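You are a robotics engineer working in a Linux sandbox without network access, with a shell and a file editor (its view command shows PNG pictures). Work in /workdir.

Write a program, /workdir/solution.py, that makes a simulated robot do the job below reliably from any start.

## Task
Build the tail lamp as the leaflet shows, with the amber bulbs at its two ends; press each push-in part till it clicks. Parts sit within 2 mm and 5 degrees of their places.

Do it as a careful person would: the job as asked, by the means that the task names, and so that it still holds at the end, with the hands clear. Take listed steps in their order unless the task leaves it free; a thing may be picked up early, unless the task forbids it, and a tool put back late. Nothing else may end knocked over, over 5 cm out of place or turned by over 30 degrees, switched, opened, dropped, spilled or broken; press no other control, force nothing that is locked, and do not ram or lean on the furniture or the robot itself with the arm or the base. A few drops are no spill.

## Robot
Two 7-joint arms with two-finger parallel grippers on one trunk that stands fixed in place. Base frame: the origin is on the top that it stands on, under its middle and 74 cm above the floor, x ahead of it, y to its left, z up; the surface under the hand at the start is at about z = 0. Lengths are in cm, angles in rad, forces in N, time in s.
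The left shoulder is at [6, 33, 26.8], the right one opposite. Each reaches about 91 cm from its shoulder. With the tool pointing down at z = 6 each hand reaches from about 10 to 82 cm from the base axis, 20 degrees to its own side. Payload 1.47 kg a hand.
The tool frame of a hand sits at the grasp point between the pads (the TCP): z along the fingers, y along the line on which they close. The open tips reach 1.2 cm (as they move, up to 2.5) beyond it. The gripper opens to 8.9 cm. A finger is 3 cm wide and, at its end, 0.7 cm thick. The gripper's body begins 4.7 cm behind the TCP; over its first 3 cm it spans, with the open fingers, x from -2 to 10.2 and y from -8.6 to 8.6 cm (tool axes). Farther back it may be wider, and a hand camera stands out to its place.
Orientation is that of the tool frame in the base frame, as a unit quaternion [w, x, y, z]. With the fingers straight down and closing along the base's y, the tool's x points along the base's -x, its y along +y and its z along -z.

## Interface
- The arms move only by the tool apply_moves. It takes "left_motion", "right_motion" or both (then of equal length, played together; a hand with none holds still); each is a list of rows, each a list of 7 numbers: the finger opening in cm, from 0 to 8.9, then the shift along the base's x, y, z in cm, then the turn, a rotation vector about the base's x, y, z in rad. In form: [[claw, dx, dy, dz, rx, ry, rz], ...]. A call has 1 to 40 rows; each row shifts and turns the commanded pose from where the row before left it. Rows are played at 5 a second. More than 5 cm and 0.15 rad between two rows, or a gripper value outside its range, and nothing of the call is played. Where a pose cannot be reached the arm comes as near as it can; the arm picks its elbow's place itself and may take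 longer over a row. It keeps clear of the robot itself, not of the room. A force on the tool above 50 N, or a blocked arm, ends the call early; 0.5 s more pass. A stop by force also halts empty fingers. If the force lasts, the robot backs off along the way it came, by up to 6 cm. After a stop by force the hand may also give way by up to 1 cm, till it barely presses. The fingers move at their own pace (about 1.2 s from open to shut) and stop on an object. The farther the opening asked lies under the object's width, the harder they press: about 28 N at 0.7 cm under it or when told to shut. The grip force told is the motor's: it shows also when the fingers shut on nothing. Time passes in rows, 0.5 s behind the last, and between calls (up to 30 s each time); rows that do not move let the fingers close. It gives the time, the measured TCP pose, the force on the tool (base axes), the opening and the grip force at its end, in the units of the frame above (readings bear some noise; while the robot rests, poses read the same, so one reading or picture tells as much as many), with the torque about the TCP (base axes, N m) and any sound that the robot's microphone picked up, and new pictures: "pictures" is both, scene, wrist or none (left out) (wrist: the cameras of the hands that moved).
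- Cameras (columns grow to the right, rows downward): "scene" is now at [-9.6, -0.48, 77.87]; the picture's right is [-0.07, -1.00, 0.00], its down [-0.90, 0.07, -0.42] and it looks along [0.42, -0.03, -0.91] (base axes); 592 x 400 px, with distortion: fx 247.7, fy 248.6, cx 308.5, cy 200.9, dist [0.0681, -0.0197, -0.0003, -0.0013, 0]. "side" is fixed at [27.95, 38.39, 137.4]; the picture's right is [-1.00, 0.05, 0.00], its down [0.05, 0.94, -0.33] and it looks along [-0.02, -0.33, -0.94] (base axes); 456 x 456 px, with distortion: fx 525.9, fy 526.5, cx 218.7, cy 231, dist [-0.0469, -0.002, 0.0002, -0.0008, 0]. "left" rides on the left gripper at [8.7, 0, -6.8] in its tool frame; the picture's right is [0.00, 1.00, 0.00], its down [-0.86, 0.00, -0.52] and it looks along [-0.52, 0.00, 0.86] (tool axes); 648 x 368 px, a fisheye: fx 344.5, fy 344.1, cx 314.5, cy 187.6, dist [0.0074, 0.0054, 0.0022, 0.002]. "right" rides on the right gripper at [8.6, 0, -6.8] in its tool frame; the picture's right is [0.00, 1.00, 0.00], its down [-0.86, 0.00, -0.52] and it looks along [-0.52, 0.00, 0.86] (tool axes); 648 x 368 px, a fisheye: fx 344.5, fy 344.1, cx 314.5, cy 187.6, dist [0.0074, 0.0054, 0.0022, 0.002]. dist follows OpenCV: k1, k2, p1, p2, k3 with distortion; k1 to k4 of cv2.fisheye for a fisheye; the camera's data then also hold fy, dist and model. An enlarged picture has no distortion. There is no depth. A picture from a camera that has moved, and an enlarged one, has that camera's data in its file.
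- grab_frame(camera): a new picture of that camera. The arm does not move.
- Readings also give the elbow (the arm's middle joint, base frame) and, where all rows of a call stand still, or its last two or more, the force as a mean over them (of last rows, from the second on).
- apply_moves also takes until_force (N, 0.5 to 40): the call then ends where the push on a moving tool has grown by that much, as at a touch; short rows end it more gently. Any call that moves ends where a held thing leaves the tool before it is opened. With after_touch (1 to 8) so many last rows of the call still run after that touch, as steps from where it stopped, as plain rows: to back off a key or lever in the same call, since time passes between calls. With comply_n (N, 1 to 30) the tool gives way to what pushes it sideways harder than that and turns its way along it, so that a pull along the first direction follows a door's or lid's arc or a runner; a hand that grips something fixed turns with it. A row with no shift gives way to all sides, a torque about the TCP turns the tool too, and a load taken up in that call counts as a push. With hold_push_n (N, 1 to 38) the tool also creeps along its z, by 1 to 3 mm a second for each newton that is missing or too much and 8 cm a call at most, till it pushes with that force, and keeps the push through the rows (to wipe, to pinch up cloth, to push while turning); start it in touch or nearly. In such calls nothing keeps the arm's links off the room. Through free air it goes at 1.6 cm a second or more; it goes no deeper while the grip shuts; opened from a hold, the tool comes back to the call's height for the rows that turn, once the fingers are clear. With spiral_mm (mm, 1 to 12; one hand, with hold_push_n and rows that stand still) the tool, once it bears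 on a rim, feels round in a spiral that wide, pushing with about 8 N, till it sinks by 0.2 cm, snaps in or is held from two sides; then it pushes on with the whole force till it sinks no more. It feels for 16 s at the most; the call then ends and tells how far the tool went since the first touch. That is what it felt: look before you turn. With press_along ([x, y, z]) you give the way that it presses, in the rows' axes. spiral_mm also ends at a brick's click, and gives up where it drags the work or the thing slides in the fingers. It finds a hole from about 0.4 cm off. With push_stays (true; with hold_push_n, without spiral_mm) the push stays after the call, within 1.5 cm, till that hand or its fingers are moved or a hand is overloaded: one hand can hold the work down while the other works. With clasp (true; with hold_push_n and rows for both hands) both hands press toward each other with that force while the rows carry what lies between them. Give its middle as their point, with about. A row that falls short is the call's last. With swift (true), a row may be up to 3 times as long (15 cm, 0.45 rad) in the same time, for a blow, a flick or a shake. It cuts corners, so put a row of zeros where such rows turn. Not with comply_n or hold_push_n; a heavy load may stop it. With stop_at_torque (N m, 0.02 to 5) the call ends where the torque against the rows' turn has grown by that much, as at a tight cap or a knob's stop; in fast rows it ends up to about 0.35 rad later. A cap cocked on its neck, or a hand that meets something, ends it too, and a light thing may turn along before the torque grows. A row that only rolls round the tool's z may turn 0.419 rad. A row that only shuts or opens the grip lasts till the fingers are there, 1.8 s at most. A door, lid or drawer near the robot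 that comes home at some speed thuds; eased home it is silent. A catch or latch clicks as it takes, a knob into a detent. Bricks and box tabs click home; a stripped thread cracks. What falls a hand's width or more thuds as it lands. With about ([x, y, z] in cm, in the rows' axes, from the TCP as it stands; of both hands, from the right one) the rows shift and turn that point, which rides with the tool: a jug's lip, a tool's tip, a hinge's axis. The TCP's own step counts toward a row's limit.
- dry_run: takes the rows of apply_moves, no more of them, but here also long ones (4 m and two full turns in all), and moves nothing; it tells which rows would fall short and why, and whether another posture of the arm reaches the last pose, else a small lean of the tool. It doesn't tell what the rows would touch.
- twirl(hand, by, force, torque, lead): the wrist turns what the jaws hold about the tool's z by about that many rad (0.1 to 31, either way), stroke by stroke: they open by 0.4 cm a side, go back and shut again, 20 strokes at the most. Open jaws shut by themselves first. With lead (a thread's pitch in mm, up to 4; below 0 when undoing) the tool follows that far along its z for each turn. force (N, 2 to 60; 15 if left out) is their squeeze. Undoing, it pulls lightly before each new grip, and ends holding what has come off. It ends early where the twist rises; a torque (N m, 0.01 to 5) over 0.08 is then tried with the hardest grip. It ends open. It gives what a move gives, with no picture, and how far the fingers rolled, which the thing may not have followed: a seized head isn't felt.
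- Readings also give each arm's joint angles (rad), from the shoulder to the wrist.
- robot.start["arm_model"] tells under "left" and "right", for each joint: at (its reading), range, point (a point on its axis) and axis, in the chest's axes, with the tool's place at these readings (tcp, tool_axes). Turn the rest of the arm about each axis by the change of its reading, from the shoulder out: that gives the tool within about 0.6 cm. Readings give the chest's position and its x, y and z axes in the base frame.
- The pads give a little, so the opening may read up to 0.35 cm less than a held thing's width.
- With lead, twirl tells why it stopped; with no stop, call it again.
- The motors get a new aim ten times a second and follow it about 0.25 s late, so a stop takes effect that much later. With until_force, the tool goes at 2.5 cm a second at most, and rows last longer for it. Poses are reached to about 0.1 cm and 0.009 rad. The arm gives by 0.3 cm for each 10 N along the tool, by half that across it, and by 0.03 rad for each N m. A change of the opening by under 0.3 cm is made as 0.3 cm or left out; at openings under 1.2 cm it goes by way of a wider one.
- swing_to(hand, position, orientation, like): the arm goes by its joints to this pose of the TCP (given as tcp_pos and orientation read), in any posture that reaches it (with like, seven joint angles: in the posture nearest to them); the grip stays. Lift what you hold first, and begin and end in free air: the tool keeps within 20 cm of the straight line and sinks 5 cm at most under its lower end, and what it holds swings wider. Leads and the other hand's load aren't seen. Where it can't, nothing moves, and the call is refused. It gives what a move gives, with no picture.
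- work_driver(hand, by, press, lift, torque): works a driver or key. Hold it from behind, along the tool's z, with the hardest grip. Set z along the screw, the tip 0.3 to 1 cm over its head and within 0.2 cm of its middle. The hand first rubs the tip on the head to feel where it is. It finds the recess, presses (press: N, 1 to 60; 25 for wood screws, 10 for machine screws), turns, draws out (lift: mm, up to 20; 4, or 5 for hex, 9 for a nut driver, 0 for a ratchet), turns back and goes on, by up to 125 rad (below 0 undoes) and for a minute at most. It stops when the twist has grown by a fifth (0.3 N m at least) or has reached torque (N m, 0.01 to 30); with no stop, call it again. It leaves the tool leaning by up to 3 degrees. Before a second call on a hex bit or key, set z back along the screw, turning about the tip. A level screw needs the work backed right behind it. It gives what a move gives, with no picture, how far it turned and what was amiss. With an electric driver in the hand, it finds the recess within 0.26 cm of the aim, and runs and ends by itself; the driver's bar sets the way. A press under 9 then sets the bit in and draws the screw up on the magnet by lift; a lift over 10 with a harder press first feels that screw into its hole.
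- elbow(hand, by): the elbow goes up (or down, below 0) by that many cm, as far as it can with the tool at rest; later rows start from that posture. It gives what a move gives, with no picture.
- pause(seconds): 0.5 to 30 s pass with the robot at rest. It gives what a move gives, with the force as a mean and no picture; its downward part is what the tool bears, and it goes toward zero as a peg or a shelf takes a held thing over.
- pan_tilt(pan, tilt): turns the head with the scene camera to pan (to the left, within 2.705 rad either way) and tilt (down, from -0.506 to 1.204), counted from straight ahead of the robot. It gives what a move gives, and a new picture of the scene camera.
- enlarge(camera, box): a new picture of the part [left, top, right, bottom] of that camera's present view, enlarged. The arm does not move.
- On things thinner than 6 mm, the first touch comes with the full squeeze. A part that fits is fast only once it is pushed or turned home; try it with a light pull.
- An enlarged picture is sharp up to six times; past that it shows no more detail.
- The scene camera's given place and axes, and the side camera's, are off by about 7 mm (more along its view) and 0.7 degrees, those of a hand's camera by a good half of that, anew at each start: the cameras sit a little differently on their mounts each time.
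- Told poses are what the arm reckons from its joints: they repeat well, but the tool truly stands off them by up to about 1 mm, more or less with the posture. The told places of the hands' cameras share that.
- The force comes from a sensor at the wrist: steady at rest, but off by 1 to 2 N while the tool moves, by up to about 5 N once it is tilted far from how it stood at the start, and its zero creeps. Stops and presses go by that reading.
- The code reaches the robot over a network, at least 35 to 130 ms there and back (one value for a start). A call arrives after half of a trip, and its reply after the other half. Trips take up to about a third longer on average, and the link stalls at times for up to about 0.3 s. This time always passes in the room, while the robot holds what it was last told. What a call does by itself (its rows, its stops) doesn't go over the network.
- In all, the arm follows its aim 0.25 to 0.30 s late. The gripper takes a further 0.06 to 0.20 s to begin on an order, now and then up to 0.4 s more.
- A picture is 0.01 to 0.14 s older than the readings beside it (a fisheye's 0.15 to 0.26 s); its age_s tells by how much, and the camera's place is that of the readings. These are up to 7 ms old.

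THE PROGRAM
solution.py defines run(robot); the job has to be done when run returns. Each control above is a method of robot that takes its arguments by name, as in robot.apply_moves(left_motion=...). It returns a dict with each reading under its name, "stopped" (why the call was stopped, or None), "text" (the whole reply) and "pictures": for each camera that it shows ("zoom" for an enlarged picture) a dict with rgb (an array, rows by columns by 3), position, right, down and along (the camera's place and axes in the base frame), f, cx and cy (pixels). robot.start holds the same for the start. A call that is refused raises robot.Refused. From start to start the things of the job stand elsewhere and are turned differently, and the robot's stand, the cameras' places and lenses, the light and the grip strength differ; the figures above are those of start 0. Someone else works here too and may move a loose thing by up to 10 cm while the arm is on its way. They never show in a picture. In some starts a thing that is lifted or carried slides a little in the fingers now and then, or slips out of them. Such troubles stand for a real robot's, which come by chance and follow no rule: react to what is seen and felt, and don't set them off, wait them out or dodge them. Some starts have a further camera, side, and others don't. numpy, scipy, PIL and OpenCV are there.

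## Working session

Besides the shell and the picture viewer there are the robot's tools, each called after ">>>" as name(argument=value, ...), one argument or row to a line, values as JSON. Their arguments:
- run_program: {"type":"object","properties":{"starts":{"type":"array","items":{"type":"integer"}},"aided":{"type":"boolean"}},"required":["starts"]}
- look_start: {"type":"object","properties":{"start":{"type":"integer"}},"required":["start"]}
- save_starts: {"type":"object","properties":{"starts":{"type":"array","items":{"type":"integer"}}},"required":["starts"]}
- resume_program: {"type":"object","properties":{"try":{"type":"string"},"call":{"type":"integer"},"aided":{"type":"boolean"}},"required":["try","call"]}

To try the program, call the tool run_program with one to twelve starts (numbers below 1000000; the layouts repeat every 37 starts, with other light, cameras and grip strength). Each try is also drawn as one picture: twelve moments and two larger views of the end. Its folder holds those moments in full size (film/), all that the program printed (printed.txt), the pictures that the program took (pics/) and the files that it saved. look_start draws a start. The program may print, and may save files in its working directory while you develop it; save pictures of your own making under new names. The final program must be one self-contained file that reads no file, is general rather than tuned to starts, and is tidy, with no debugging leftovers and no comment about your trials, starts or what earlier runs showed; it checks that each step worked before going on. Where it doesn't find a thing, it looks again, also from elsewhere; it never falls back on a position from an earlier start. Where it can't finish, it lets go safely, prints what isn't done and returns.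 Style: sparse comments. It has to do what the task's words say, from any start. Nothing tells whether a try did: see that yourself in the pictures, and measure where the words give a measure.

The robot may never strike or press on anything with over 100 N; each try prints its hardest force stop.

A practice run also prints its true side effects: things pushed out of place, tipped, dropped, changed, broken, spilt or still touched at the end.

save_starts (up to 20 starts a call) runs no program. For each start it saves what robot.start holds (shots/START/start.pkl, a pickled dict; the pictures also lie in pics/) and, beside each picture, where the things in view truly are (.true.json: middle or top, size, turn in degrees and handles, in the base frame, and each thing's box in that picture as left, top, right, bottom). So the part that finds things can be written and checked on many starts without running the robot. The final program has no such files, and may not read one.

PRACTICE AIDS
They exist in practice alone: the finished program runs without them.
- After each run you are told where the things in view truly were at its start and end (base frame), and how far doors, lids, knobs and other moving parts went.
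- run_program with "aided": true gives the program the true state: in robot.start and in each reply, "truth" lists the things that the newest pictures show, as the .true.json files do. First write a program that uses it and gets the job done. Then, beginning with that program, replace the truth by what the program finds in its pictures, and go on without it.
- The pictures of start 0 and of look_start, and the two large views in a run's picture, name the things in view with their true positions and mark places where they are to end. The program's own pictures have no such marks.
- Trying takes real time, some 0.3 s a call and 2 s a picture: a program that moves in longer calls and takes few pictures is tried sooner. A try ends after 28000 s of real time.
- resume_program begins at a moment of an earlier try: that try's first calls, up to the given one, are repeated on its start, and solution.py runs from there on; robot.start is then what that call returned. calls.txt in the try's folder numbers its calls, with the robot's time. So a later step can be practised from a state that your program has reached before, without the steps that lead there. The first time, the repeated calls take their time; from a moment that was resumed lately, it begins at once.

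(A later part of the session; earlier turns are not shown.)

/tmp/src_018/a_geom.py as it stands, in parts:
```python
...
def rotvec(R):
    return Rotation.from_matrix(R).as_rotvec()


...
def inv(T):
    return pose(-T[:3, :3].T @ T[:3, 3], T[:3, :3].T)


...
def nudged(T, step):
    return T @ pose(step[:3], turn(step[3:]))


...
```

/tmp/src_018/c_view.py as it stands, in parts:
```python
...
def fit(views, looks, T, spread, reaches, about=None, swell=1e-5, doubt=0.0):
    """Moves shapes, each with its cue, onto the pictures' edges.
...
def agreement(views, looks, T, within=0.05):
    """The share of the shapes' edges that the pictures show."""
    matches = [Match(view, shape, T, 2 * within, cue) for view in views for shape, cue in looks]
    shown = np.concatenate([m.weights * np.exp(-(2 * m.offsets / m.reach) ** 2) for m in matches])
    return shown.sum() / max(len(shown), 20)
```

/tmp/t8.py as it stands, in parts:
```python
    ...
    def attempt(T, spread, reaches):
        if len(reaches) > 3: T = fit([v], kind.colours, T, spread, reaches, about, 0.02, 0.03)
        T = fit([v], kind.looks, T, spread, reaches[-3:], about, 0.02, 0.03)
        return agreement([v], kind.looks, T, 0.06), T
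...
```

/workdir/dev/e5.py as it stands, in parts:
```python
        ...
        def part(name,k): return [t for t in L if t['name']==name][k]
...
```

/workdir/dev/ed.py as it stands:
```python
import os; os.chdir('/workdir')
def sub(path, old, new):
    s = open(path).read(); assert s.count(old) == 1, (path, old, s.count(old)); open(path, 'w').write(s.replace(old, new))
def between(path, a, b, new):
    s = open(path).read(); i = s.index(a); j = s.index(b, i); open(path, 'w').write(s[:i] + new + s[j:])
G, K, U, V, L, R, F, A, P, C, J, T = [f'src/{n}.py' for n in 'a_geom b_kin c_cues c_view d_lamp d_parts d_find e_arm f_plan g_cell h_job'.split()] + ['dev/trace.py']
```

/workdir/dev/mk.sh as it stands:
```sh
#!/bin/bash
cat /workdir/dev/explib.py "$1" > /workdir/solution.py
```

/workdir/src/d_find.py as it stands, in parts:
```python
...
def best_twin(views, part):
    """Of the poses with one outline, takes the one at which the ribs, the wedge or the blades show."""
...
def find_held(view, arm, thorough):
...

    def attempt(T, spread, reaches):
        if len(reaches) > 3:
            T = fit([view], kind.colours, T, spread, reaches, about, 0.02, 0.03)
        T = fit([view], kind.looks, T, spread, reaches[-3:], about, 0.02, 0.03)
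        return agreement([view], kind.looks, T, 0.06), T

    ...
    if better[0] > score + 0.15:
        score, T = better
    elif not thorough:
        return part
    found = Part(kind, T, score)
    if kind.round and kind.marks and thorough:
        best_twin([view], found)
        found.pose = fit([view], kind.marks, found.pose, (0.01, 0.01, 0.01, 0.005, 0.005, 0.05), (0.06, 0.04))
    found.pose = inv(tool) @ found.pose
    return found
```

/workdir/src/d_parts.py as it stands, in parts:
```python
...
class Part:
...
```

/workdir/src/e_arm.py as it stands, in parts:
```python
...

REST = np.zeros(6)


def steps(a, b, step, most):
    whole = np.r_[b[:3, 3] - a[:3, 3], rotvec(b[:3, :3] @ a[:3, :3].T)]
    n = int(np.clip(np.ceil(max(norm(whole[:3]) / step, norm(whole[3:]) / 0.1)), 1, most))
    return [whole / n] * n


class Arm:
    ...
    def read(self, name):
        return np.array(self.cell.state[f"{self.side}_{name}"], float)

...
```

View /workdir/pics/m.png

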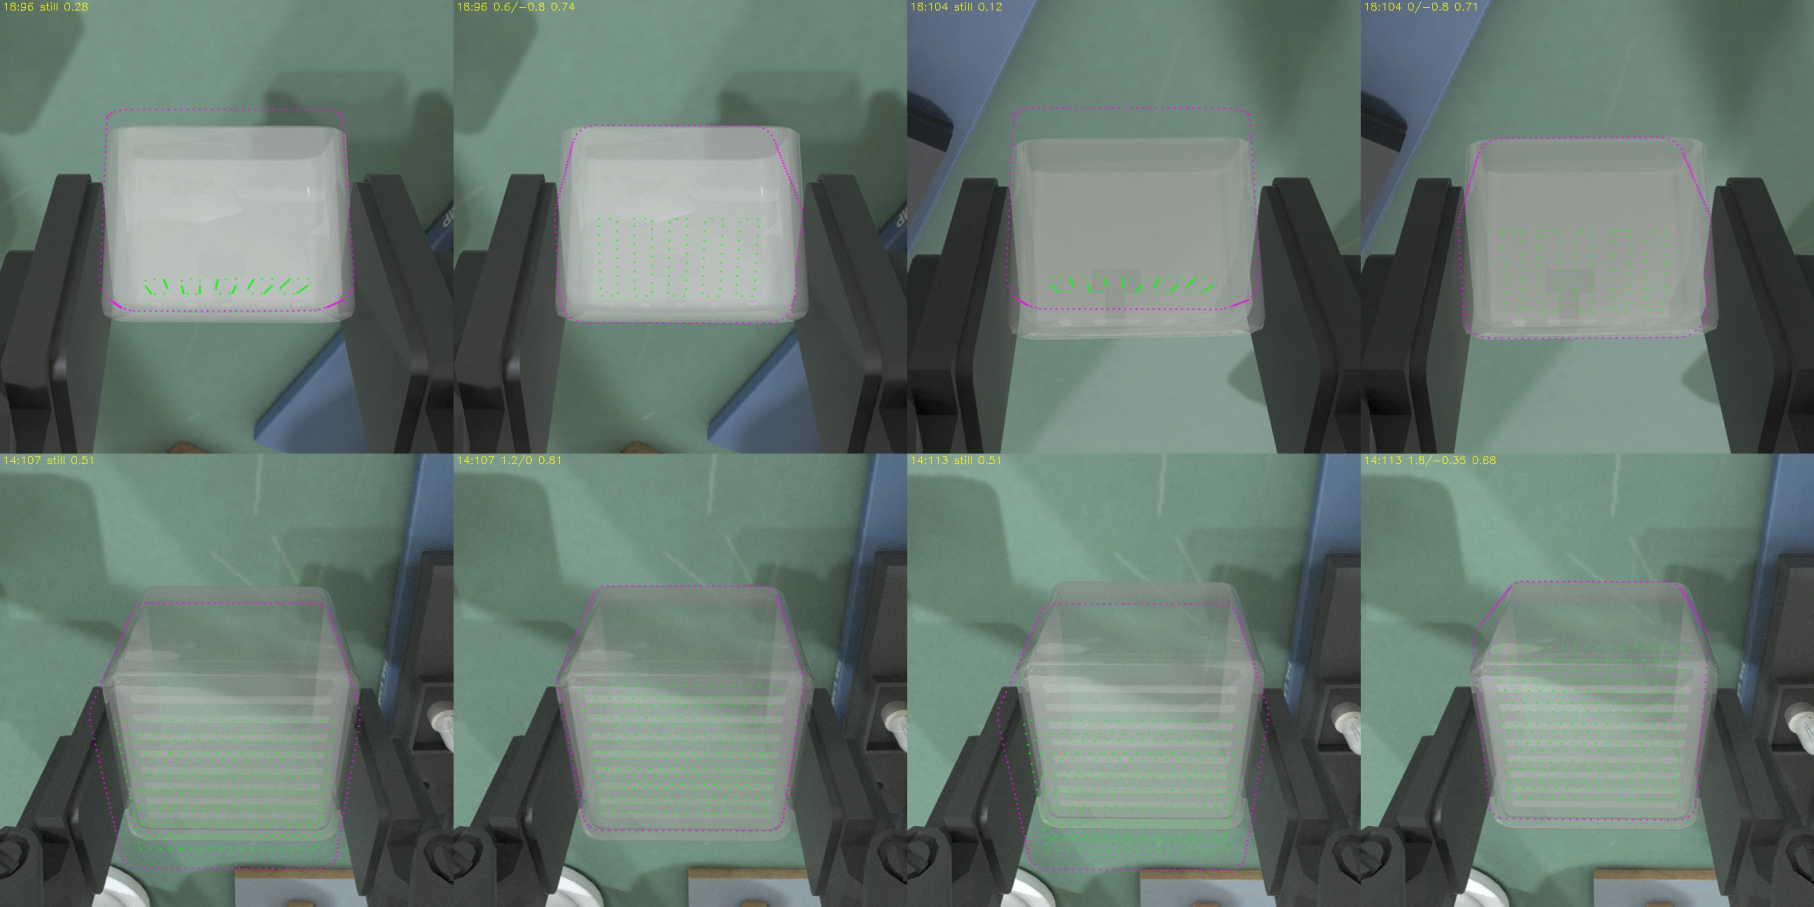

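```bash
cd /workdir && cat > /tmp/e3.py <<'EOF'
exec(open('/workdir/dev/ed.py').read())
between(F, "    def attempt(T, spread, reaches):", "    found.pose = inv(tool) @ found.pose", '''    def attempt(step, spread, reaches):
        """The pose fitted from a start that far off, how well it shows, and how likely that makes it."""
        T = nudged(about, np.array(step, float)) @ inv(about) @ tool @ part.pose
        if len(reaches) > 3:
            T = fit([view], kind.colours, T, spread, reaches, about, 0.02, 0.03)
        T = fit([view], kind.looks, T, spread, reaches[-3:], about, 0.02, 0.03)
        score, moved = agreement([view], kind.looks, T, 0.06), inv(about) @ T @ inv(tool @ part.pose) @ about
        return T, score, score - 0.1 * abs(moved[0, 3]) - 0.15 * abs(rotvec(moved[:3, :3])[1])

    still, slid = (0.06, 0.05, 0.08, 0.01, 0.05 if kind.round else 0.02, 0.01), (0.1, 0.05, 0.5, 0.01, 0.15, 0.01)
    T, score, _ = attempt(REST, still, (0.2, 0.1, 0.07))
    others = [attempt(REST, slid, (0.6, 0.35, 0.2, 0.1, 0.07))]
    if score < max(0.8 * part.score, 0.56):
        starts = [(x, z, 0) for x in (-0.35, 0, 0.35) for z in (-0.4, 0, 0.4, 0.8, 1.2, 1.6)]
        starts += [(0, z, pitch) for z in (0, 0.6) for pitch in (-0.35, 0.35, -0.8, 0.8)]
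        others += [attempt((x, 0, z, 0, pitch, 0), slid, (0.4, 0.25, 0.12, 0.07)) for x, z, pitch in starts]
    better = max(others, key=lambda found: found[2])
    if better[2] > score + 0.13:
        T, score, _ = better
    elif not thorough:
        return part
    found = Part(kind, T, score)
    if kind.round and kind.marks and thorough:
        turned = Part(kind, T)
        if best_twin([view], turned) > 0.3:
            found.pose = fit([view], kind.marks, turned.pose, (0.01, 0.01, 0.01, 0.005, 0.005, 0.05), (0.06, 0.04))
''')
sub(A, '''REST = np.zeros(6)


def steps''', '''def steps''')
EOF
python /tmp/e3.py && sed -n 1,30p src/a_geom.py
```

```text
"""Builds the tail lamp: finds every part by fitting its shape to the pictures, then fits them in the leaflet's order."""
import copy
import re

import cv2
import numpy as np
from scipy.spatial import ConvexHull
from scipy.spatial.transform import Rotation

X, Y, Z = np.eye(3)
TAU = 2 * np.pi


# ---------------------------------------------------------------- geometry (cm, rad; poses are 4 x 4)

def turn(vector):
    return cv2.Rodrigues(np.asarray(vector, float))[0]


def rotvec(R):
    return Rotation.from_matrix(R).as_rotvec()


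def pose(position=(0, 0, 0), R=None):
    T = np.eye(4)
    T[:3, 3] = position
    if R is not None:
        T[:3, :3] = R
    return T
```

```bash
cd /workdir; wc -l src/*.py; cat mk.sh; cat dev/ed.py; cat src/a_geom.py
```

```text
  168 src/a_geom.py
   94 src/b_kin.py
   55 src/c_cues.py
  155 src/c_view.py
  178 src/d_find.py
  154 src/d_lamp.py
  126 src/d_parts.py
  227 src/e_arm.py
  244 src/f_plan.py
  208 src/g_cell.py
  315 src/h_job.py
 1924 total
#!/bin/sh
# mk.sh [final]: builds solution.py from src (with the trace unless final)
cd /workdir
if [ "$1" = final ]; then cat src/a_geom.py src/b_kin.py src/c_cues.py src/c_view.py src/d_lamp.py src/d_parts.py src/d_find.py src/e_arm.py src/f_plan.py src/g_cell.py src/h_job.py > solution.py
else (echo "import os; os.environ['OMP_NUM_THREADS'] = os.environ['OPENBLAS_NUM_THREADS'] = '1'"; cat src/a_geom.py src/b_kin.py src/c_cues.py src/c_view.py src/d_lamp.py src/d_parts.py src/d_find.py src/e_arm.py src/f_plan.py src/g_cell.py src/h_job.py dev/trace.py $2) > solution.py; fi
python -c "import solution" && wc -l solution.py
import os; os.chdir('/workdir')
def sub(path, old, new):
    s = open(path).read(); assert s.count(old) == 1, (path, old, s.count(old)); open(path, 'w').write(s.replace(old, new))
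def between(path, a, b, new):
    s = open(path).read(); i = s.index(a); j = s.index(b, i); open(path, 'w').write(s[:i] + new + s[j:])
G, K, U, V, L, R, F, A, P, C, J, T = [f'src/{n}.py' for n in 'a_geom b_kin c_cues c_view d_lamp d_parts d_find e_arm f_plan g_cell h_job'.split()] + ['dev/trace.py']
"""Builds the tail lamp: finds every part by fitting its shape to the pictures, then fits them in the leaflet's order."""
import copy
import re

import cv2
import numpy as np
from scipy.spatial import ConvexHull
from scipy.spatial.transform import Rotation

X, Y, Z = np.eye(3)
TAU = 2 * np.pi


# ---------------------------------------------------------------- geometry (cm, rad; poses are 4 x 4)

def turn(vector):
    return cv2.Rodrigues(np.asarray(vector, float))[0]


def rotvec(R):
    return Rotation.from_matrix(R).as_rotvec()


def pose(position=(0, 0, 0), R=None):
    T = np.eye(4)
    T[:3, 3] = position
    if R is not None:
        T[:3, :3] = R
    return T


def inv(T):
    return pose(-T[:3, :3].T @ T[:3, 3], T[:3, :3].T)


def move(T, points):
    return np.asarray(points, float) @ T[:3, :3].T + T[:3, 3]


def shifted(T, by):
    return pose(T[:3, 3] + by, T[:3, :3])


def nudged(T, step):
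    return T @ pose(step[:3], turn(step[3:]))


def difference(A, B):
    D = inv(A) @ B
    return np.r_[D[:3, 3], rotvec(D[:3, :3])]


def norm(v):
    return np.linalg.norm(v, axis=-1)


def unit(v):
    return v / np.maximum(norm(v), 1e-9)[..., None]


def wrap(angle, period=TAU):
    return (angle + period / 2) % period - period / 2


def heading(T):
    return np.arctan2(T[1, 0], T[0, 0])


def tilt(T):
    return np.arccos(np.clip(T[2, 2], -1, 1))


def flat_on_table(T):
    return pose(T[:3, 3] * (1, 1, 0), turn(Z * heading(T)))


def ring(r, z, x=0.0, y=0.0, n=48):
    a = np.arange(n) * TAU / n
    return np.c_[x + r * np.cos(a), y + r * np.sin(a), np.full(n, z)]


def lathe(*profile, x=0.0, y=0.0, n=48):
    return np.vstack([ring(r, z, x, y, n) for r, z in profile])


def oblong(hx, hy, z, x=0.0, y=0.0, r=0.0):
    a = np.linspace(0, TAU / 4, 6 if r else 1)
    corners = [np.c_[sx * (hx - r) + r * np.cos(a + k * TAU / 4), sy * (hy - r) + r * np.sin(a + k * TAU / 4)]
               for k, (sx, sy) in enumerate(((1, 1), (-1, 1), (-1, -1), (1, -1)))]
    flat = np.vstack(corners) + (x, y)
    return np.c_[flat, np.full(len(flat), z)]


def block(hx, hy, z0, z1, x=0.0, y=0.0, r=0.0):
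    return np.vstack([oblong(hx, hy, z0, x, y, r), oblong(hx, hy, z1, x, y, r)])


def wire(corners, radius):
    cube = block(radius, radius, -radius, radius)
    return [np.vstack([cube + a, cube + b]) for a, b in zip(corners, corners[1:])]


def along(corners, step):
    """Evenly spaced points on a closed polyline, with the line's direction at each."""
    line = np.vstack([corners, corners[:1]])
    legs = np.diff(line, axis=0)
    ends = np.r_[0, np.cumsum(norm(legs))]
    n = max(2, int(ends[-1] / step))
    at = (np.arange(n) + 0.5) * ends[-1] / n
    k = np.searchsorted(ends, at) - 1
    ways = unit(legs[k])
    return line[k] + ways * (at - ends[k])[:, None], ways


class Solid:
    """A convex piece of a shape."""

    def __init__(self, corners, drawn=True):
        hull = ConvexHull(corners)
        self.corners, self.drawn = corners[hull.vertices], drawn
        self.planes = np.unique(hull.equations.round(5), axis=0)
        self.middle = self.corners.mean(0)
        self.radius = norm(self.corners - self.middle).max()

    def silhouette(self, eye):
        ahead = unit(self.middle - eye)
        side = unit(np.cross(ahead, (0.13, 0.27, 0.95) if abs(ahead[2]) < 0.8 else X))
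        seen = (self.corners - eye) @ np.c_[side, np.cross(ahead, side), ahead]
        flat = (1000 * seen[:, :2] / np.maximum(seen[:, 2:], 0.1)).astype(np.float32)
        return self.corners[cv2.convexHull(flat, returnPoints=False)[:, 0]]

    def hides(self, eye, points, margin=-0.015):
        rays = points - eye
        out = norm(np.cross(unit(rays), self.middle - eye)) < self.radius + abs(margin)
        if out.any():
            room = margin - self.planes[:, :3] @ eye - self.planes[:, 3]
            rate = rays[out] @ self.planes[:, :3].T
            t = room / np.where(np.abs(rate) < 1e-9, 1e-9, rate)
            first = np.where(rate < -1e-9, t, 0).max(1)
            out[out] = first < np.minimum(np.where(rate > -1e-9, t, 1).min(1), 1)
        return out

    def depth(self, points):
        return -(points @ self.planes[:, :3].T + self.planes[:, 3]).max(1)


class Shape:
    """Convex solids, whose silhouettes show as edges, and further closed curves that do.

    Hidden solids only cover what lies behind them; the first `clear` solids cover nothing."""

    def __init__(self, solids, curves=(), hidden=(), clear=0):
        self.solids = [Solid(s) for s in solids] + [Solid(s, False) for s in hidden]
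        self.opaque = self.solids[clear:]
        self.curves = list(curves)
        self.corners = np.vstack([s.corners for s in self.solids])
        self.middle = (self.corners.min(0) + self.corners.max(0)) / 2
        self.radius = norm(self.corners - self.middle).max()

    def edges(self, eye, step, outline=False):
        """Points on the edges seen from eye, and their directions; with outline, only those against the background."""
        lines = [along(s.silhouette(eye), step) for s in self.solids if s.drawn]
        lines += [] if outline else [along(c, step) for c in self.curves]
        points, ways = (np.vstack(x) for x in zip(*lines))
        seen = np.ones(len(points), bool)
        for s in self.opaque:
            seen &= ~s.hides(eye, 2 * points - eye if outline and s.drawn else points)
        return points[seen], ways[seen]
```

```bash
cd /workdir; cat src/d_lamp.py src/d_parts.py
```

```text
# ---------------------------------------------------------------- the housing (origin: on the table, under its middle)

SOCKETS = (-9.36, -2.77, 2.77, 9.36)
FLOOR, RIM, LEDGE_Y, RELAY_Y, TAB_X, TAB_TOP, PIN_X = 2.8, 3.38, -5.34, 5.54, 14.4, 2.39, 5.84


def housing_shape():
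    solids = [lathe((1.11, FLOOR), (1.11, 3.7), (1.03, 3.8), x=x, n=24) for x in SOCKETS]
    solids += [lathe((0.76, FLOOR), (0.76, 3.5), (0.68, 3.6), y=LEDGE_Y, n=24), block(1.71, 1.71, 2.1, 3.29, y=RELAY_Y),
               np.vstack([block(16.05, 7.82, 0.25, 0.85), block(15.8, 7.57, 0, 1.1)]),
               block(16, 1.5, 1.1, TAB_TOP), block(8.24, 2.12, 1.1, FLOOR, y=-5.12)]
    curves = [oblong(0.74, 0.27, 3.8, x) for x in SOCKETS]
    curves += [oblong(0.48, 0.18, 3.6, y=LEDGE_Y), oblong(1.71, 1.71, 3.29, y=RELAY_Y), oblong(5.79, 2.98, RIM),
               oblong(2.41, 1.6, RIM, y=LEDGE_Y), oblong(2.17, 1.36, RIM, y=LEDGE_Y)]
    for s in (-1, 1):
        curves += [ring(0.43, FLOOR, s * PIN_X, LEDGE_Y, 24), ring(0.71, TAB_TOP, s * TAB_X, 0, 24),
                   oblong(0.13, 0.37, 3.29, s * 0.6, RELAY_Y), oblong(2.98, 2.98, RIM, s * SOCKETS[-1])]
    hidden = [block(12.58, 3.22, 1.1, FLOOR), block(1.71, 2.2, 1.1, 2.1, y=RELAY_Y - 0.5),
              block(2.41, 0.12, FLOOR, RIM, y=LEDGE_Y - 1.48), block(2.41, 0.12, FLOOR, RIM, y=LEDGE_Y + 1.48)]
    for s in (-1, 1):
        hidden += [block(12.58, 0.12, FLOOR, RIM, y=s * 3.1), block(0.12, 3.22, FLOOR, RIM, s * 12.46),
                   block(0.3, 3.22, FLOOR, RIM, s * 6.08), block(0.12, 1.6, FLOOR, RIM, s * 2.29, LEDGE_Y)]
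    return Shape(solids, curves, hidden), Shape(solids[:6], (), hidden)


HOUSING, WHITE_PIECES = housing_shape()


def fingertip(opening):
    """How far the fingers reach beyond the TCP."""
    return 5.5 * np.sqrt(1 - ((opening / 2 - 0.9) / 5.5) ** 2) - 2.99


def finger_shape(opening):
    tip, solids = fingertip(opening), []
    for s in (-1, 1):
        for inner, outer, half, end, length, r in ((0, 0.7, 1.6, 0, 4, 0.5), (0.7, 1.2, 0.8, 0.7, 3.6, 0)):
            solids.append(block(half, length / 2, s * (opening / 2 + inner), s * (opening / 2 + outer), 0, tip - end - length / 2, r)[:, [0, 2, 1]])
        solids.append(np.vstack([oblong(1.5, 1.3, tip - 4, 0, s * (opening / 2 + 1.7)), oblong(1.5, 2.6, -6, 0, s * (opening / 4 + 3.6))]))
    return Shape(solids)


def plan_of(view, image, middle, half, z, step):
    """The picture laid flat on the plane at that height; rows run along y and columns along x."""
    xs, ys = (middle[k] + np.arange(-half[k], half[k] + 1e-6, step) for k in (0, 1))
    grid = np.stack([*np.meshgrid(xs, ys), np.full((len(ys), len(xs)), z)], -1)
    pixels = view.project(grid)
    return grid, sample(image, pixels), view.sees(pixels)


def locate(view, layers, middle, span, yaws):
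    """The pose on the table at which each layer's points (all at one height) fall best on its image, and how well."""
    step, best = 0.2, (0, None)
    n = int(max(norm(points[:, :2]).max() for _, points in layers) / step) + 1
    plans = [plan_of(view, image, middle, np.add(span, n * step), points[0, 2], step) for image, points in layers]
    maps = [blur(np.where(seen, plan, 0.4).astype(np.float32), 0.3 / step) for _, plan, seen in plans]
    for yaw in yaws:
        R = turn(Z * yaw)
        score = np.prod([sum(image[n + j:len(image) - n + j, n + i:image.shape[1] - n + i]
                             for i, j, _ in np.round(points @ R.T / step).astype(int)) / len(points)
                         for image, (_, points) in zip(maps, layers)], axis=0)
        j, i = np.unravel_index(score.argmax(), score.shape)
        if score[j, i] > best[0]:
            best = (score[j, i], pose((*plans[0][0][n + j, n + i, :2], 0), R))
    return best


def spot_housing(view, middle, span, yaws):
    """Finds the bare housing by its white sockets on black."""
    _, tones, seen = plan_of(view, view.map(light), middle, np.add(span, 10), 3.6, 0.3)
    tones = view.map(light) - np.percentile(tones[seen], 5)
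    sockets = np.array([(x, 0, 3.6) for x in SOCKETS] + [(0, LEDGE_Y, 3.6), (0, RELAY_Y, 3.6)])
    ground = np.array([(x, y, 3.6) for x in SOCKETS for y in (-2, 2)] + [(x, LEDGE_Y, 3.6) for x in (-6, -3, 3, 6)])
    bright = blur(ramp(tones, 0.7, 1.0), 0.5 * view.scale(np.r_[middle, 3.6]))
    plate = 0.5 + ramp(view.map(blue), 0, 0.2) / 2, np.array([(x, 6.3, 1.1) for x in (-7, -5, 5, 7)])
    score, T = locate(view, [(bright, sockets), (ramp(tones, 0.8, 0.5), ground), plate], middle, span, yaws)
    return T if score > 0.2 else None


def spot_plate(view, near):
    """Finds the housing, whatever it bears, by the blue plate that it lies on."""
    plate = ramp(view.map(blue), 0, 0.25)
    inside, outside = (along(oblong(16.05 + d, 7.82 + d, 1.0), 1.5)[0] for d in (-0.35, 0.4))
    inside = inside[(np.abs(inside[:, 1]) > 4) & (np.abs(inside[:, 0]) > 9) | (inside[:, 1] > 7)]
    return locate(view, [(plate, inside), (1 - plate, outside)], near[:2, 3], (12, 12), heading(near) + np.arange(-0.6, 0.61, 0.025))


def measure_room(room, whole, near):
    """The walls stand where the table's green ends; the leaflet is a white line 42 cm long on it."""
    grid, plan, seen = plan_of(whole, whole.map(green), (45, 0), (45, 80), 0, 0.5)
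    _, labels, stats, _ = cv2.connectedComponentsWithStats(((plan > 0.5) & seen).astype(np.uint8))
    table = (stats[labels, cv2.CC_STAT_AREA] > 1200) & (labels > 0)
    x, y = np.where(table, grid[..., 0], 0), np.where(table, grid[..., 1], 0)
    ahead, beside = (grid[0, :, 0] > 40) & (grid[0, :, 0] < 68), np.abs(np.abs(grid[:, 0, 1]) - 40) < 10
    room.right = min(room.right, np.percentile(y.min(0)[ahead], 30) + 1)
    room.left = np.clip(np.percentile(y.max(0)[ahead], 60), room.left, 62)
    room.back = max(room.back, np.percentile(x.max(1)[beside], 70) - 1)
    foot = [(0.5, y, 0) for y in np.linspace(-20.3, 20.3, 15)]
    before = [(-0.5, y, 0) for y in np.linspace(-20, 20, 15)] + [(0.4, y, 0) for y in (-23, -22.2, -21.8, 21.8, 22.2, 23)]
    paper = near.map(grey) * ramp(near.map(light), 4.6, 4.9)
    score, T = locate(near, [(paper, np.array(foot)), (1 - paper, np.array(before))], (55, 0), (12, 25), np.arange(-0.3, 0.31, 0.015))
    if score > 0.4:
        room.leaflet, room.half = T, 21.5


def fixtures(room):
    stand = np.vstack([oblong(9, room.half, 0, 8.6), oblong(0.5, room.half, 26, 15.5)])
    column = Shape([lathe((7.0, 0), (7.0, 1.6), n=24), lathe((5.0, 0), (5.0, 22), n=24)])
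    return [(Shape([stand]), room.leaflet), (Shape([lathe((6.5, 0), (6.5, 3), n=16), lathe((3.5, 0), (3.5, 30), n=16)]), pose()),
            *((column, pose(place * (1, 1, 0))) for place in SHOULDER.values())]


def calibrate(views, rough):
    """The hand camera's true place on its mount, and the housing's pose, from views all round the housing."""
    placed = []
    for view in views:
        T = spot_housing(view, rough[:2, 3], (4, 4), heading(rough) + np.arange(-0.12, 0.121, 0.015))
        if T is None:
            return None
        T = fit([view], [(WHITE_PIECES, light)], T, (0.5, 0.5, 0.8, 0.008, 0.008, 0.03), (0.7, 0.5, 0.3, 0.2))
        placed.append(fit([view], [(HOUSING, None)], T, (0.1, 0.1, 0.2, 0.008, 0.008, 0.005), (0.12, 0.1)))
    spread = np.r_[0.5, 0.5, 0.5, 0.008, 0.008, 0.008, 2, 2, 0.01, 1e-4, 1e-4, 0.05, np.full(3 * len(views), 0.03)]

    def scene(x):
        cameras = [shifted(nudged(view.told, x[:6]), x[12 + 3 * k:15 + 3 * k]) for k, view in enumerate(views)]
        return cameras, nudged(rough, x[6:12])

    def errors(x):
        cameras, T = scene(x)
        return np.concatenate([m.errors(T, camera) for m, camera in zip(matches, cameras)])

    matches, x = [Match(view, HOUSING, T, 0.1) for view, T in zip(views, placed)], np.zeros(len(spread))
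    for reach in (200, 40, 8, 2):
        for m in matches:
            m.reach = reach
        x = solve(errors, matches, spread, x)
    for reach in (0.12, 0.08):
        cameras, T = scene(x)
        for view, camera in zip(views, cameras):
            view.pose = camera
        matches = [Match(view, HOUSING, T, reach) for view in views]
        x = solve(errors, matches, spread, x)
    return nudged(np.eye(4), x[:6]), scene(x)[1]


def refit_housing(views, T, place):
    """The housing's pose as these views show it round a place on it, and how well they do."""
    looks, about, found = [(HOUSING, None)], T @ pose(place), []
    for reaches in ((0.15, 0.1, 0.07), (0.6, 0.35, 0.15, 0.07)):
        near = fit(views, looks, T, (0.3, 0.3, 0.03, 0.002, 0.002, 0.015), reaches, about)
        found.append((near, agreement(views, looks, near)))
    return max(found, key=lambda f: f[1])


# ---------------------------------------------------------------- the parts (origin: the middle of the foot; z up when fitted)

class Kind:
    """One sort of part.

    colours and marks are shapes, each with the cue that it shows: the first find the part, the second tell
    its twins apart (poses with one outline). body is what the fingers take: half sizes along x and y (one
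    radius if round), bottom and top; stem is the same for one that stands on its head. entry is the height of
    the foot where it meets the mouth of its seat. rests are the slopes at which it may be put down, and flips
    the poses upside down that look much like it. pitch is the best lean of the fingers to its axis, slant the
    greatest (in degrees) with which it is fitted, bite the least depth of a grasp, and force what it takes to click."""

    def __init__(self, name, side, shape, colours, body, seats, entry, marks=(), twins=(), rests=(0,),
                 squeeze=0.8, pitch=0.0, slant=50, force=30, stem=None, flips=(), bite=0.3):
        self.name, self.side, self.shape, self.colours, self.marks, self.twins = name, side, shape, colours, list(marks), twins
        self.half, self.low, self.top = np.resize(body[:-2], 2), body[-2], body[-1]
        self.round, self.stem, self.flips, self.bite = len(body) == 3, stem, flips, bite
        self.seats, self.depth = [pose(seat) for seat in seats], entry - seats[0][2]
        self.rests, self.squeeze, self.pitch, self.slant, self.force = rests, squeeze, pitch, slant, force
        self.height = shape.corners[:, 2].max()
        self.looks = colours + [(shape, None)]
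        self.swell = 0.012 / self.half.min()


def spins(n):
    return [pose(R=turn(Z * yaw)) for yaw in np.arange(n) * TAU / 2 / n]


def cup_kind():
    bowl, rim = lathe((1.5, 0), (2.41, 0.9), (2.41, 1.8)), lathe((2.41, 1.77), (2.41, 1.8))
    shape = Shape([bowl], [ring(2.41, 1.8), ring(2.28, 1.8), ring(1.27, 0.3)], clear=1)
    return Kind("reflector cup", "left", shape, [(Shape([bowl]), grey), (Shape([rim], hidden=[bowl - 0.05 * Z]), grey)],
                (2.41, 0.9, 1.8), [(x, 0, FLOOR) for x in SOCKETS], 3.8, rests=(0, 0.7, 1.25, 1.7))


def bulb_kind(name, cue, wedge, r, top, filament, seats, entry):
    neck = wedge[2]
    dome = [(r * np.cos(a), top - r * (1 - np.sin(a))) for a in np.linspace(0, 1.5, 7)]
    bulb, base = lathe((0.81 * r, neck), (r, neck + 0.43 * r), *dome, n=32), block(*wedge[:2], 0, neck)
    (x0, z0), (x1, z1), (_, z2) = filament
    thread = wire([(x0, 0, z0), (x1, 0, z1), (0, 0, z2), (-x1, 0, z1), (-x0, 0, z0)], 0.025)
    stub = lathe((wedge[0] * 0.7, 0), (wedge[0] * 0.7, neck), n=12)
    colours = [(Shape([bulb, stub] if cue is glass else [bulb]), cue)]
    marks = [(Shape([base]), light), (Shape(thread, clear=4), shade)]
    return Kind(name, "left", Shape([bulb], hidden=[base], clear=2), colours, (r, neck + 0.43 * r, top - 0.87 * r),
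                seats, entry, marks, spins(36), (0, TAU / 4), slant=10, force=21, flips=[pose(Z * (neck + top), DOWN)])


def lens_kind(name, cue, hx, hy, top, ribs, seats):
    r = 0.4
    box = np.vstack([oblong(hx, hy, 0, r=0.5)] + [oblong(hx - inset, hy - inset, top - r + r * np.sin(a), r=0.5 - inset)
                                                  for a in np.linspace(0, TAU / 4, 4) for inset in [r - r * np.cos(a)]])
    bars = [block(0.15, hy - 0.55, top - 0.4, top - 0.3, x) for x in (np.arange(ribs) - (ribs - 1) / 2) * 0.6]
    size, middle = np.array([hx, hy, top / 2]), pose((0, 0, top / 2))
    turns = [R for R in Rotation.create_group("O").as_matrix() if np.abs(np.abs(R) @ size - size).max() < 0.35]
    twins = [middle @ pose(R=R) @ inv(middle) for R in turns if R[:, 0].sum() > 0]
    return Kind(name, "right", Shape([box]), [(Shape([box]), cue)], (hx, hy, 0.2, top - r), seats, RIM,
                [(Shape(bars, clear=ribs), light)], twins, rests=(0, TAU / 4))


def reflector_kind():
    pin, disc = lathe((0.3, 0), (0.35, 0.1), (0.35, 1.0), n=16), lathe((1.59, 1.0), (1.59, 1.77))
    face = lathe((1.5, 1.77), (1.5, 1.81), (0.7, 1.94))
    colours = [(Shape([face], hidden=[disc, pin]), red), (Shape([disc, pin], hidden=[face]), black)]
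    return Kind("round reflector", "right", Shape([disc, face, pin]), colours, (1.59, 1.0, 1.77),
                [(s * PIN_X, LEDGE_Y, 1.8) for s in (-1, 1)], FLOOR, rests=(0.65, 1.25, 1.7))


def stud_kind(name, cue, stem, neck, head, top, bore, bevel, foot, entry, **handling):
    solids = [lathe((head - bevel, neck), (head, neck + bevel), (head, top - bevel), (head - bevel, top), n=32),
              lathe((stem - 0.06, 0), (stem, 0.08), (stem, neck), n=24)]
    shape = Shape(solids, [ring(head - bevel, top), ring(bore, top - bevel / 2), ring(bore, 0)])
    return Kind(name, "left", shape, [(Shape(solids), cue)], (head, neck + bevel, top - bevel),
                [(s * TAB_X, 0, foot) for s in (-1, 1)], entry, stem=([stem], 0.05, neck - 0.12), **handling)


def relay_kind():
    base, can = lathe((1.46, 1.0), (1.46, 1.55)), lathe((1.4, 1.55), (1.4, 4.22), (1.27, 4.35))
    blades = [block(0.06, 0.3, 0, 1.0, x) for x in (-0.6, 0.6)]
    colours = [(Shape([can], hidden=[base]), blue), (Shape([base], hidden=[can]), black)]
    return Kind("relay", "right", Shape([can, base], [ring(1.3, 4.35)], blades), colours, (1.4, 1.55, 4.22),
                [(0, RELAY_Y, 2.3)], 3.29, [(Shape(blades, hidden=[base, can]), brass)], spins(36), (0, TAU / 4),
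                pitch=-0.35, slant=30)


LARGE = ((0.68, 0.24, 0.9), 0.98, 3.8, ((0.21, 0.9), (0.38, 2.45), (0, 2.65)))
SMALL = ((0.42, 0.17, 0.7), 0.56, 2.5, ((0.12, 0.7), (0.21, 1.65), (0, 1.78)))
CUP, REFLECTOR, RELAY = cup_kind(), reflector_kind(), relay_kind()
AMBER = bulb_kind("amber bulb", amber, *LARGE, [(x, 0, 2.9) for x in SOCKETS[::3]], 3.8)
CLEAR = bulb_kind("clear bulb", glass, *LARGE, [(x, 0, 2.9) for x in SOCKETS[1:3]], 3.8)
SMALL_BULB = bulb_kind("small bulb", glass, *SMALL, [(0, LEDGE_Y, 2.9)], 3.6)
INDICATOR = lens_kind("indicator lens", grey, 2.9, 2.9, 4.5, 8, [(x, 0, 2.85) for x in SOCKETS[::3]])
RED_LENS = lens_kind("red lens", red, 5.7, 2.9, 4.5, 17, [(0, 0, 2.85)])
SMALL_LENS = lens_kind("small lens", grey, 2.1, 1.3, 3.2, 5, [(0, LEDGE_Y, 2.85)])
GROMMET = stud_kind("grommet", black, 0.66, 0.93, 1.1, 1.85, 0.43, 0.13, 1.45, TAB_TOP, rests=(0, 1.17, 1.75), squeeze=0.45, bite=0.5)
COLLAR = stud_kind("steel collar", zinc, 0.4, 1.7, 0.8, 2.21, 0.28, 0.02, 1.6, 3.3, rests=(0, 1.33, 1.85))
LEAFLET_ORDER = (CUP, AMBER, CLEAR, SMALL_BULB, INDICATOR, RED_LENS, SMALL_LENS, REFLECTOR, GROMMET, COLLAR, RELAY)
PLAINEST_FIRST = (RED_LENS, RELAY, AMBER, CUP, REFLECTOR, COLLAR, GROMMET, INDICATOR, SMALL_LENS, CLEAR, SMALL_BULB)


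class Part:
    def __init__(self, kind, T, score=1.0):
        self.kind, self.pose, self.score, self.tries = kind, T, score, 0

    @property
    def middle(self):
        return move(self.pose, self.kind.shape.middle)

    @property
    def top(self):
        return (self.kind.shape.corners @ self.pose[2, :3]).max() + self.pose[2, 3]

    @property
    def yaw(self):
        """Of a held part: the turn about its axis that brings the fingers' line onto y."""
        return np.arctan2(self.pose[1, 0], self.pose[1, 1])

    @property
    def thing(self):
        return self.kind.shape, self.pose

    def overlaps(self, other):
        return any(s.depth(move(inv(a.pose), b.middle[None]))[0] > -0.6 * min(b.kind.half.min(), 1.0)
                   for a, b in ((self, other), (other, self)) for s in a.kind.shape.solids)
```

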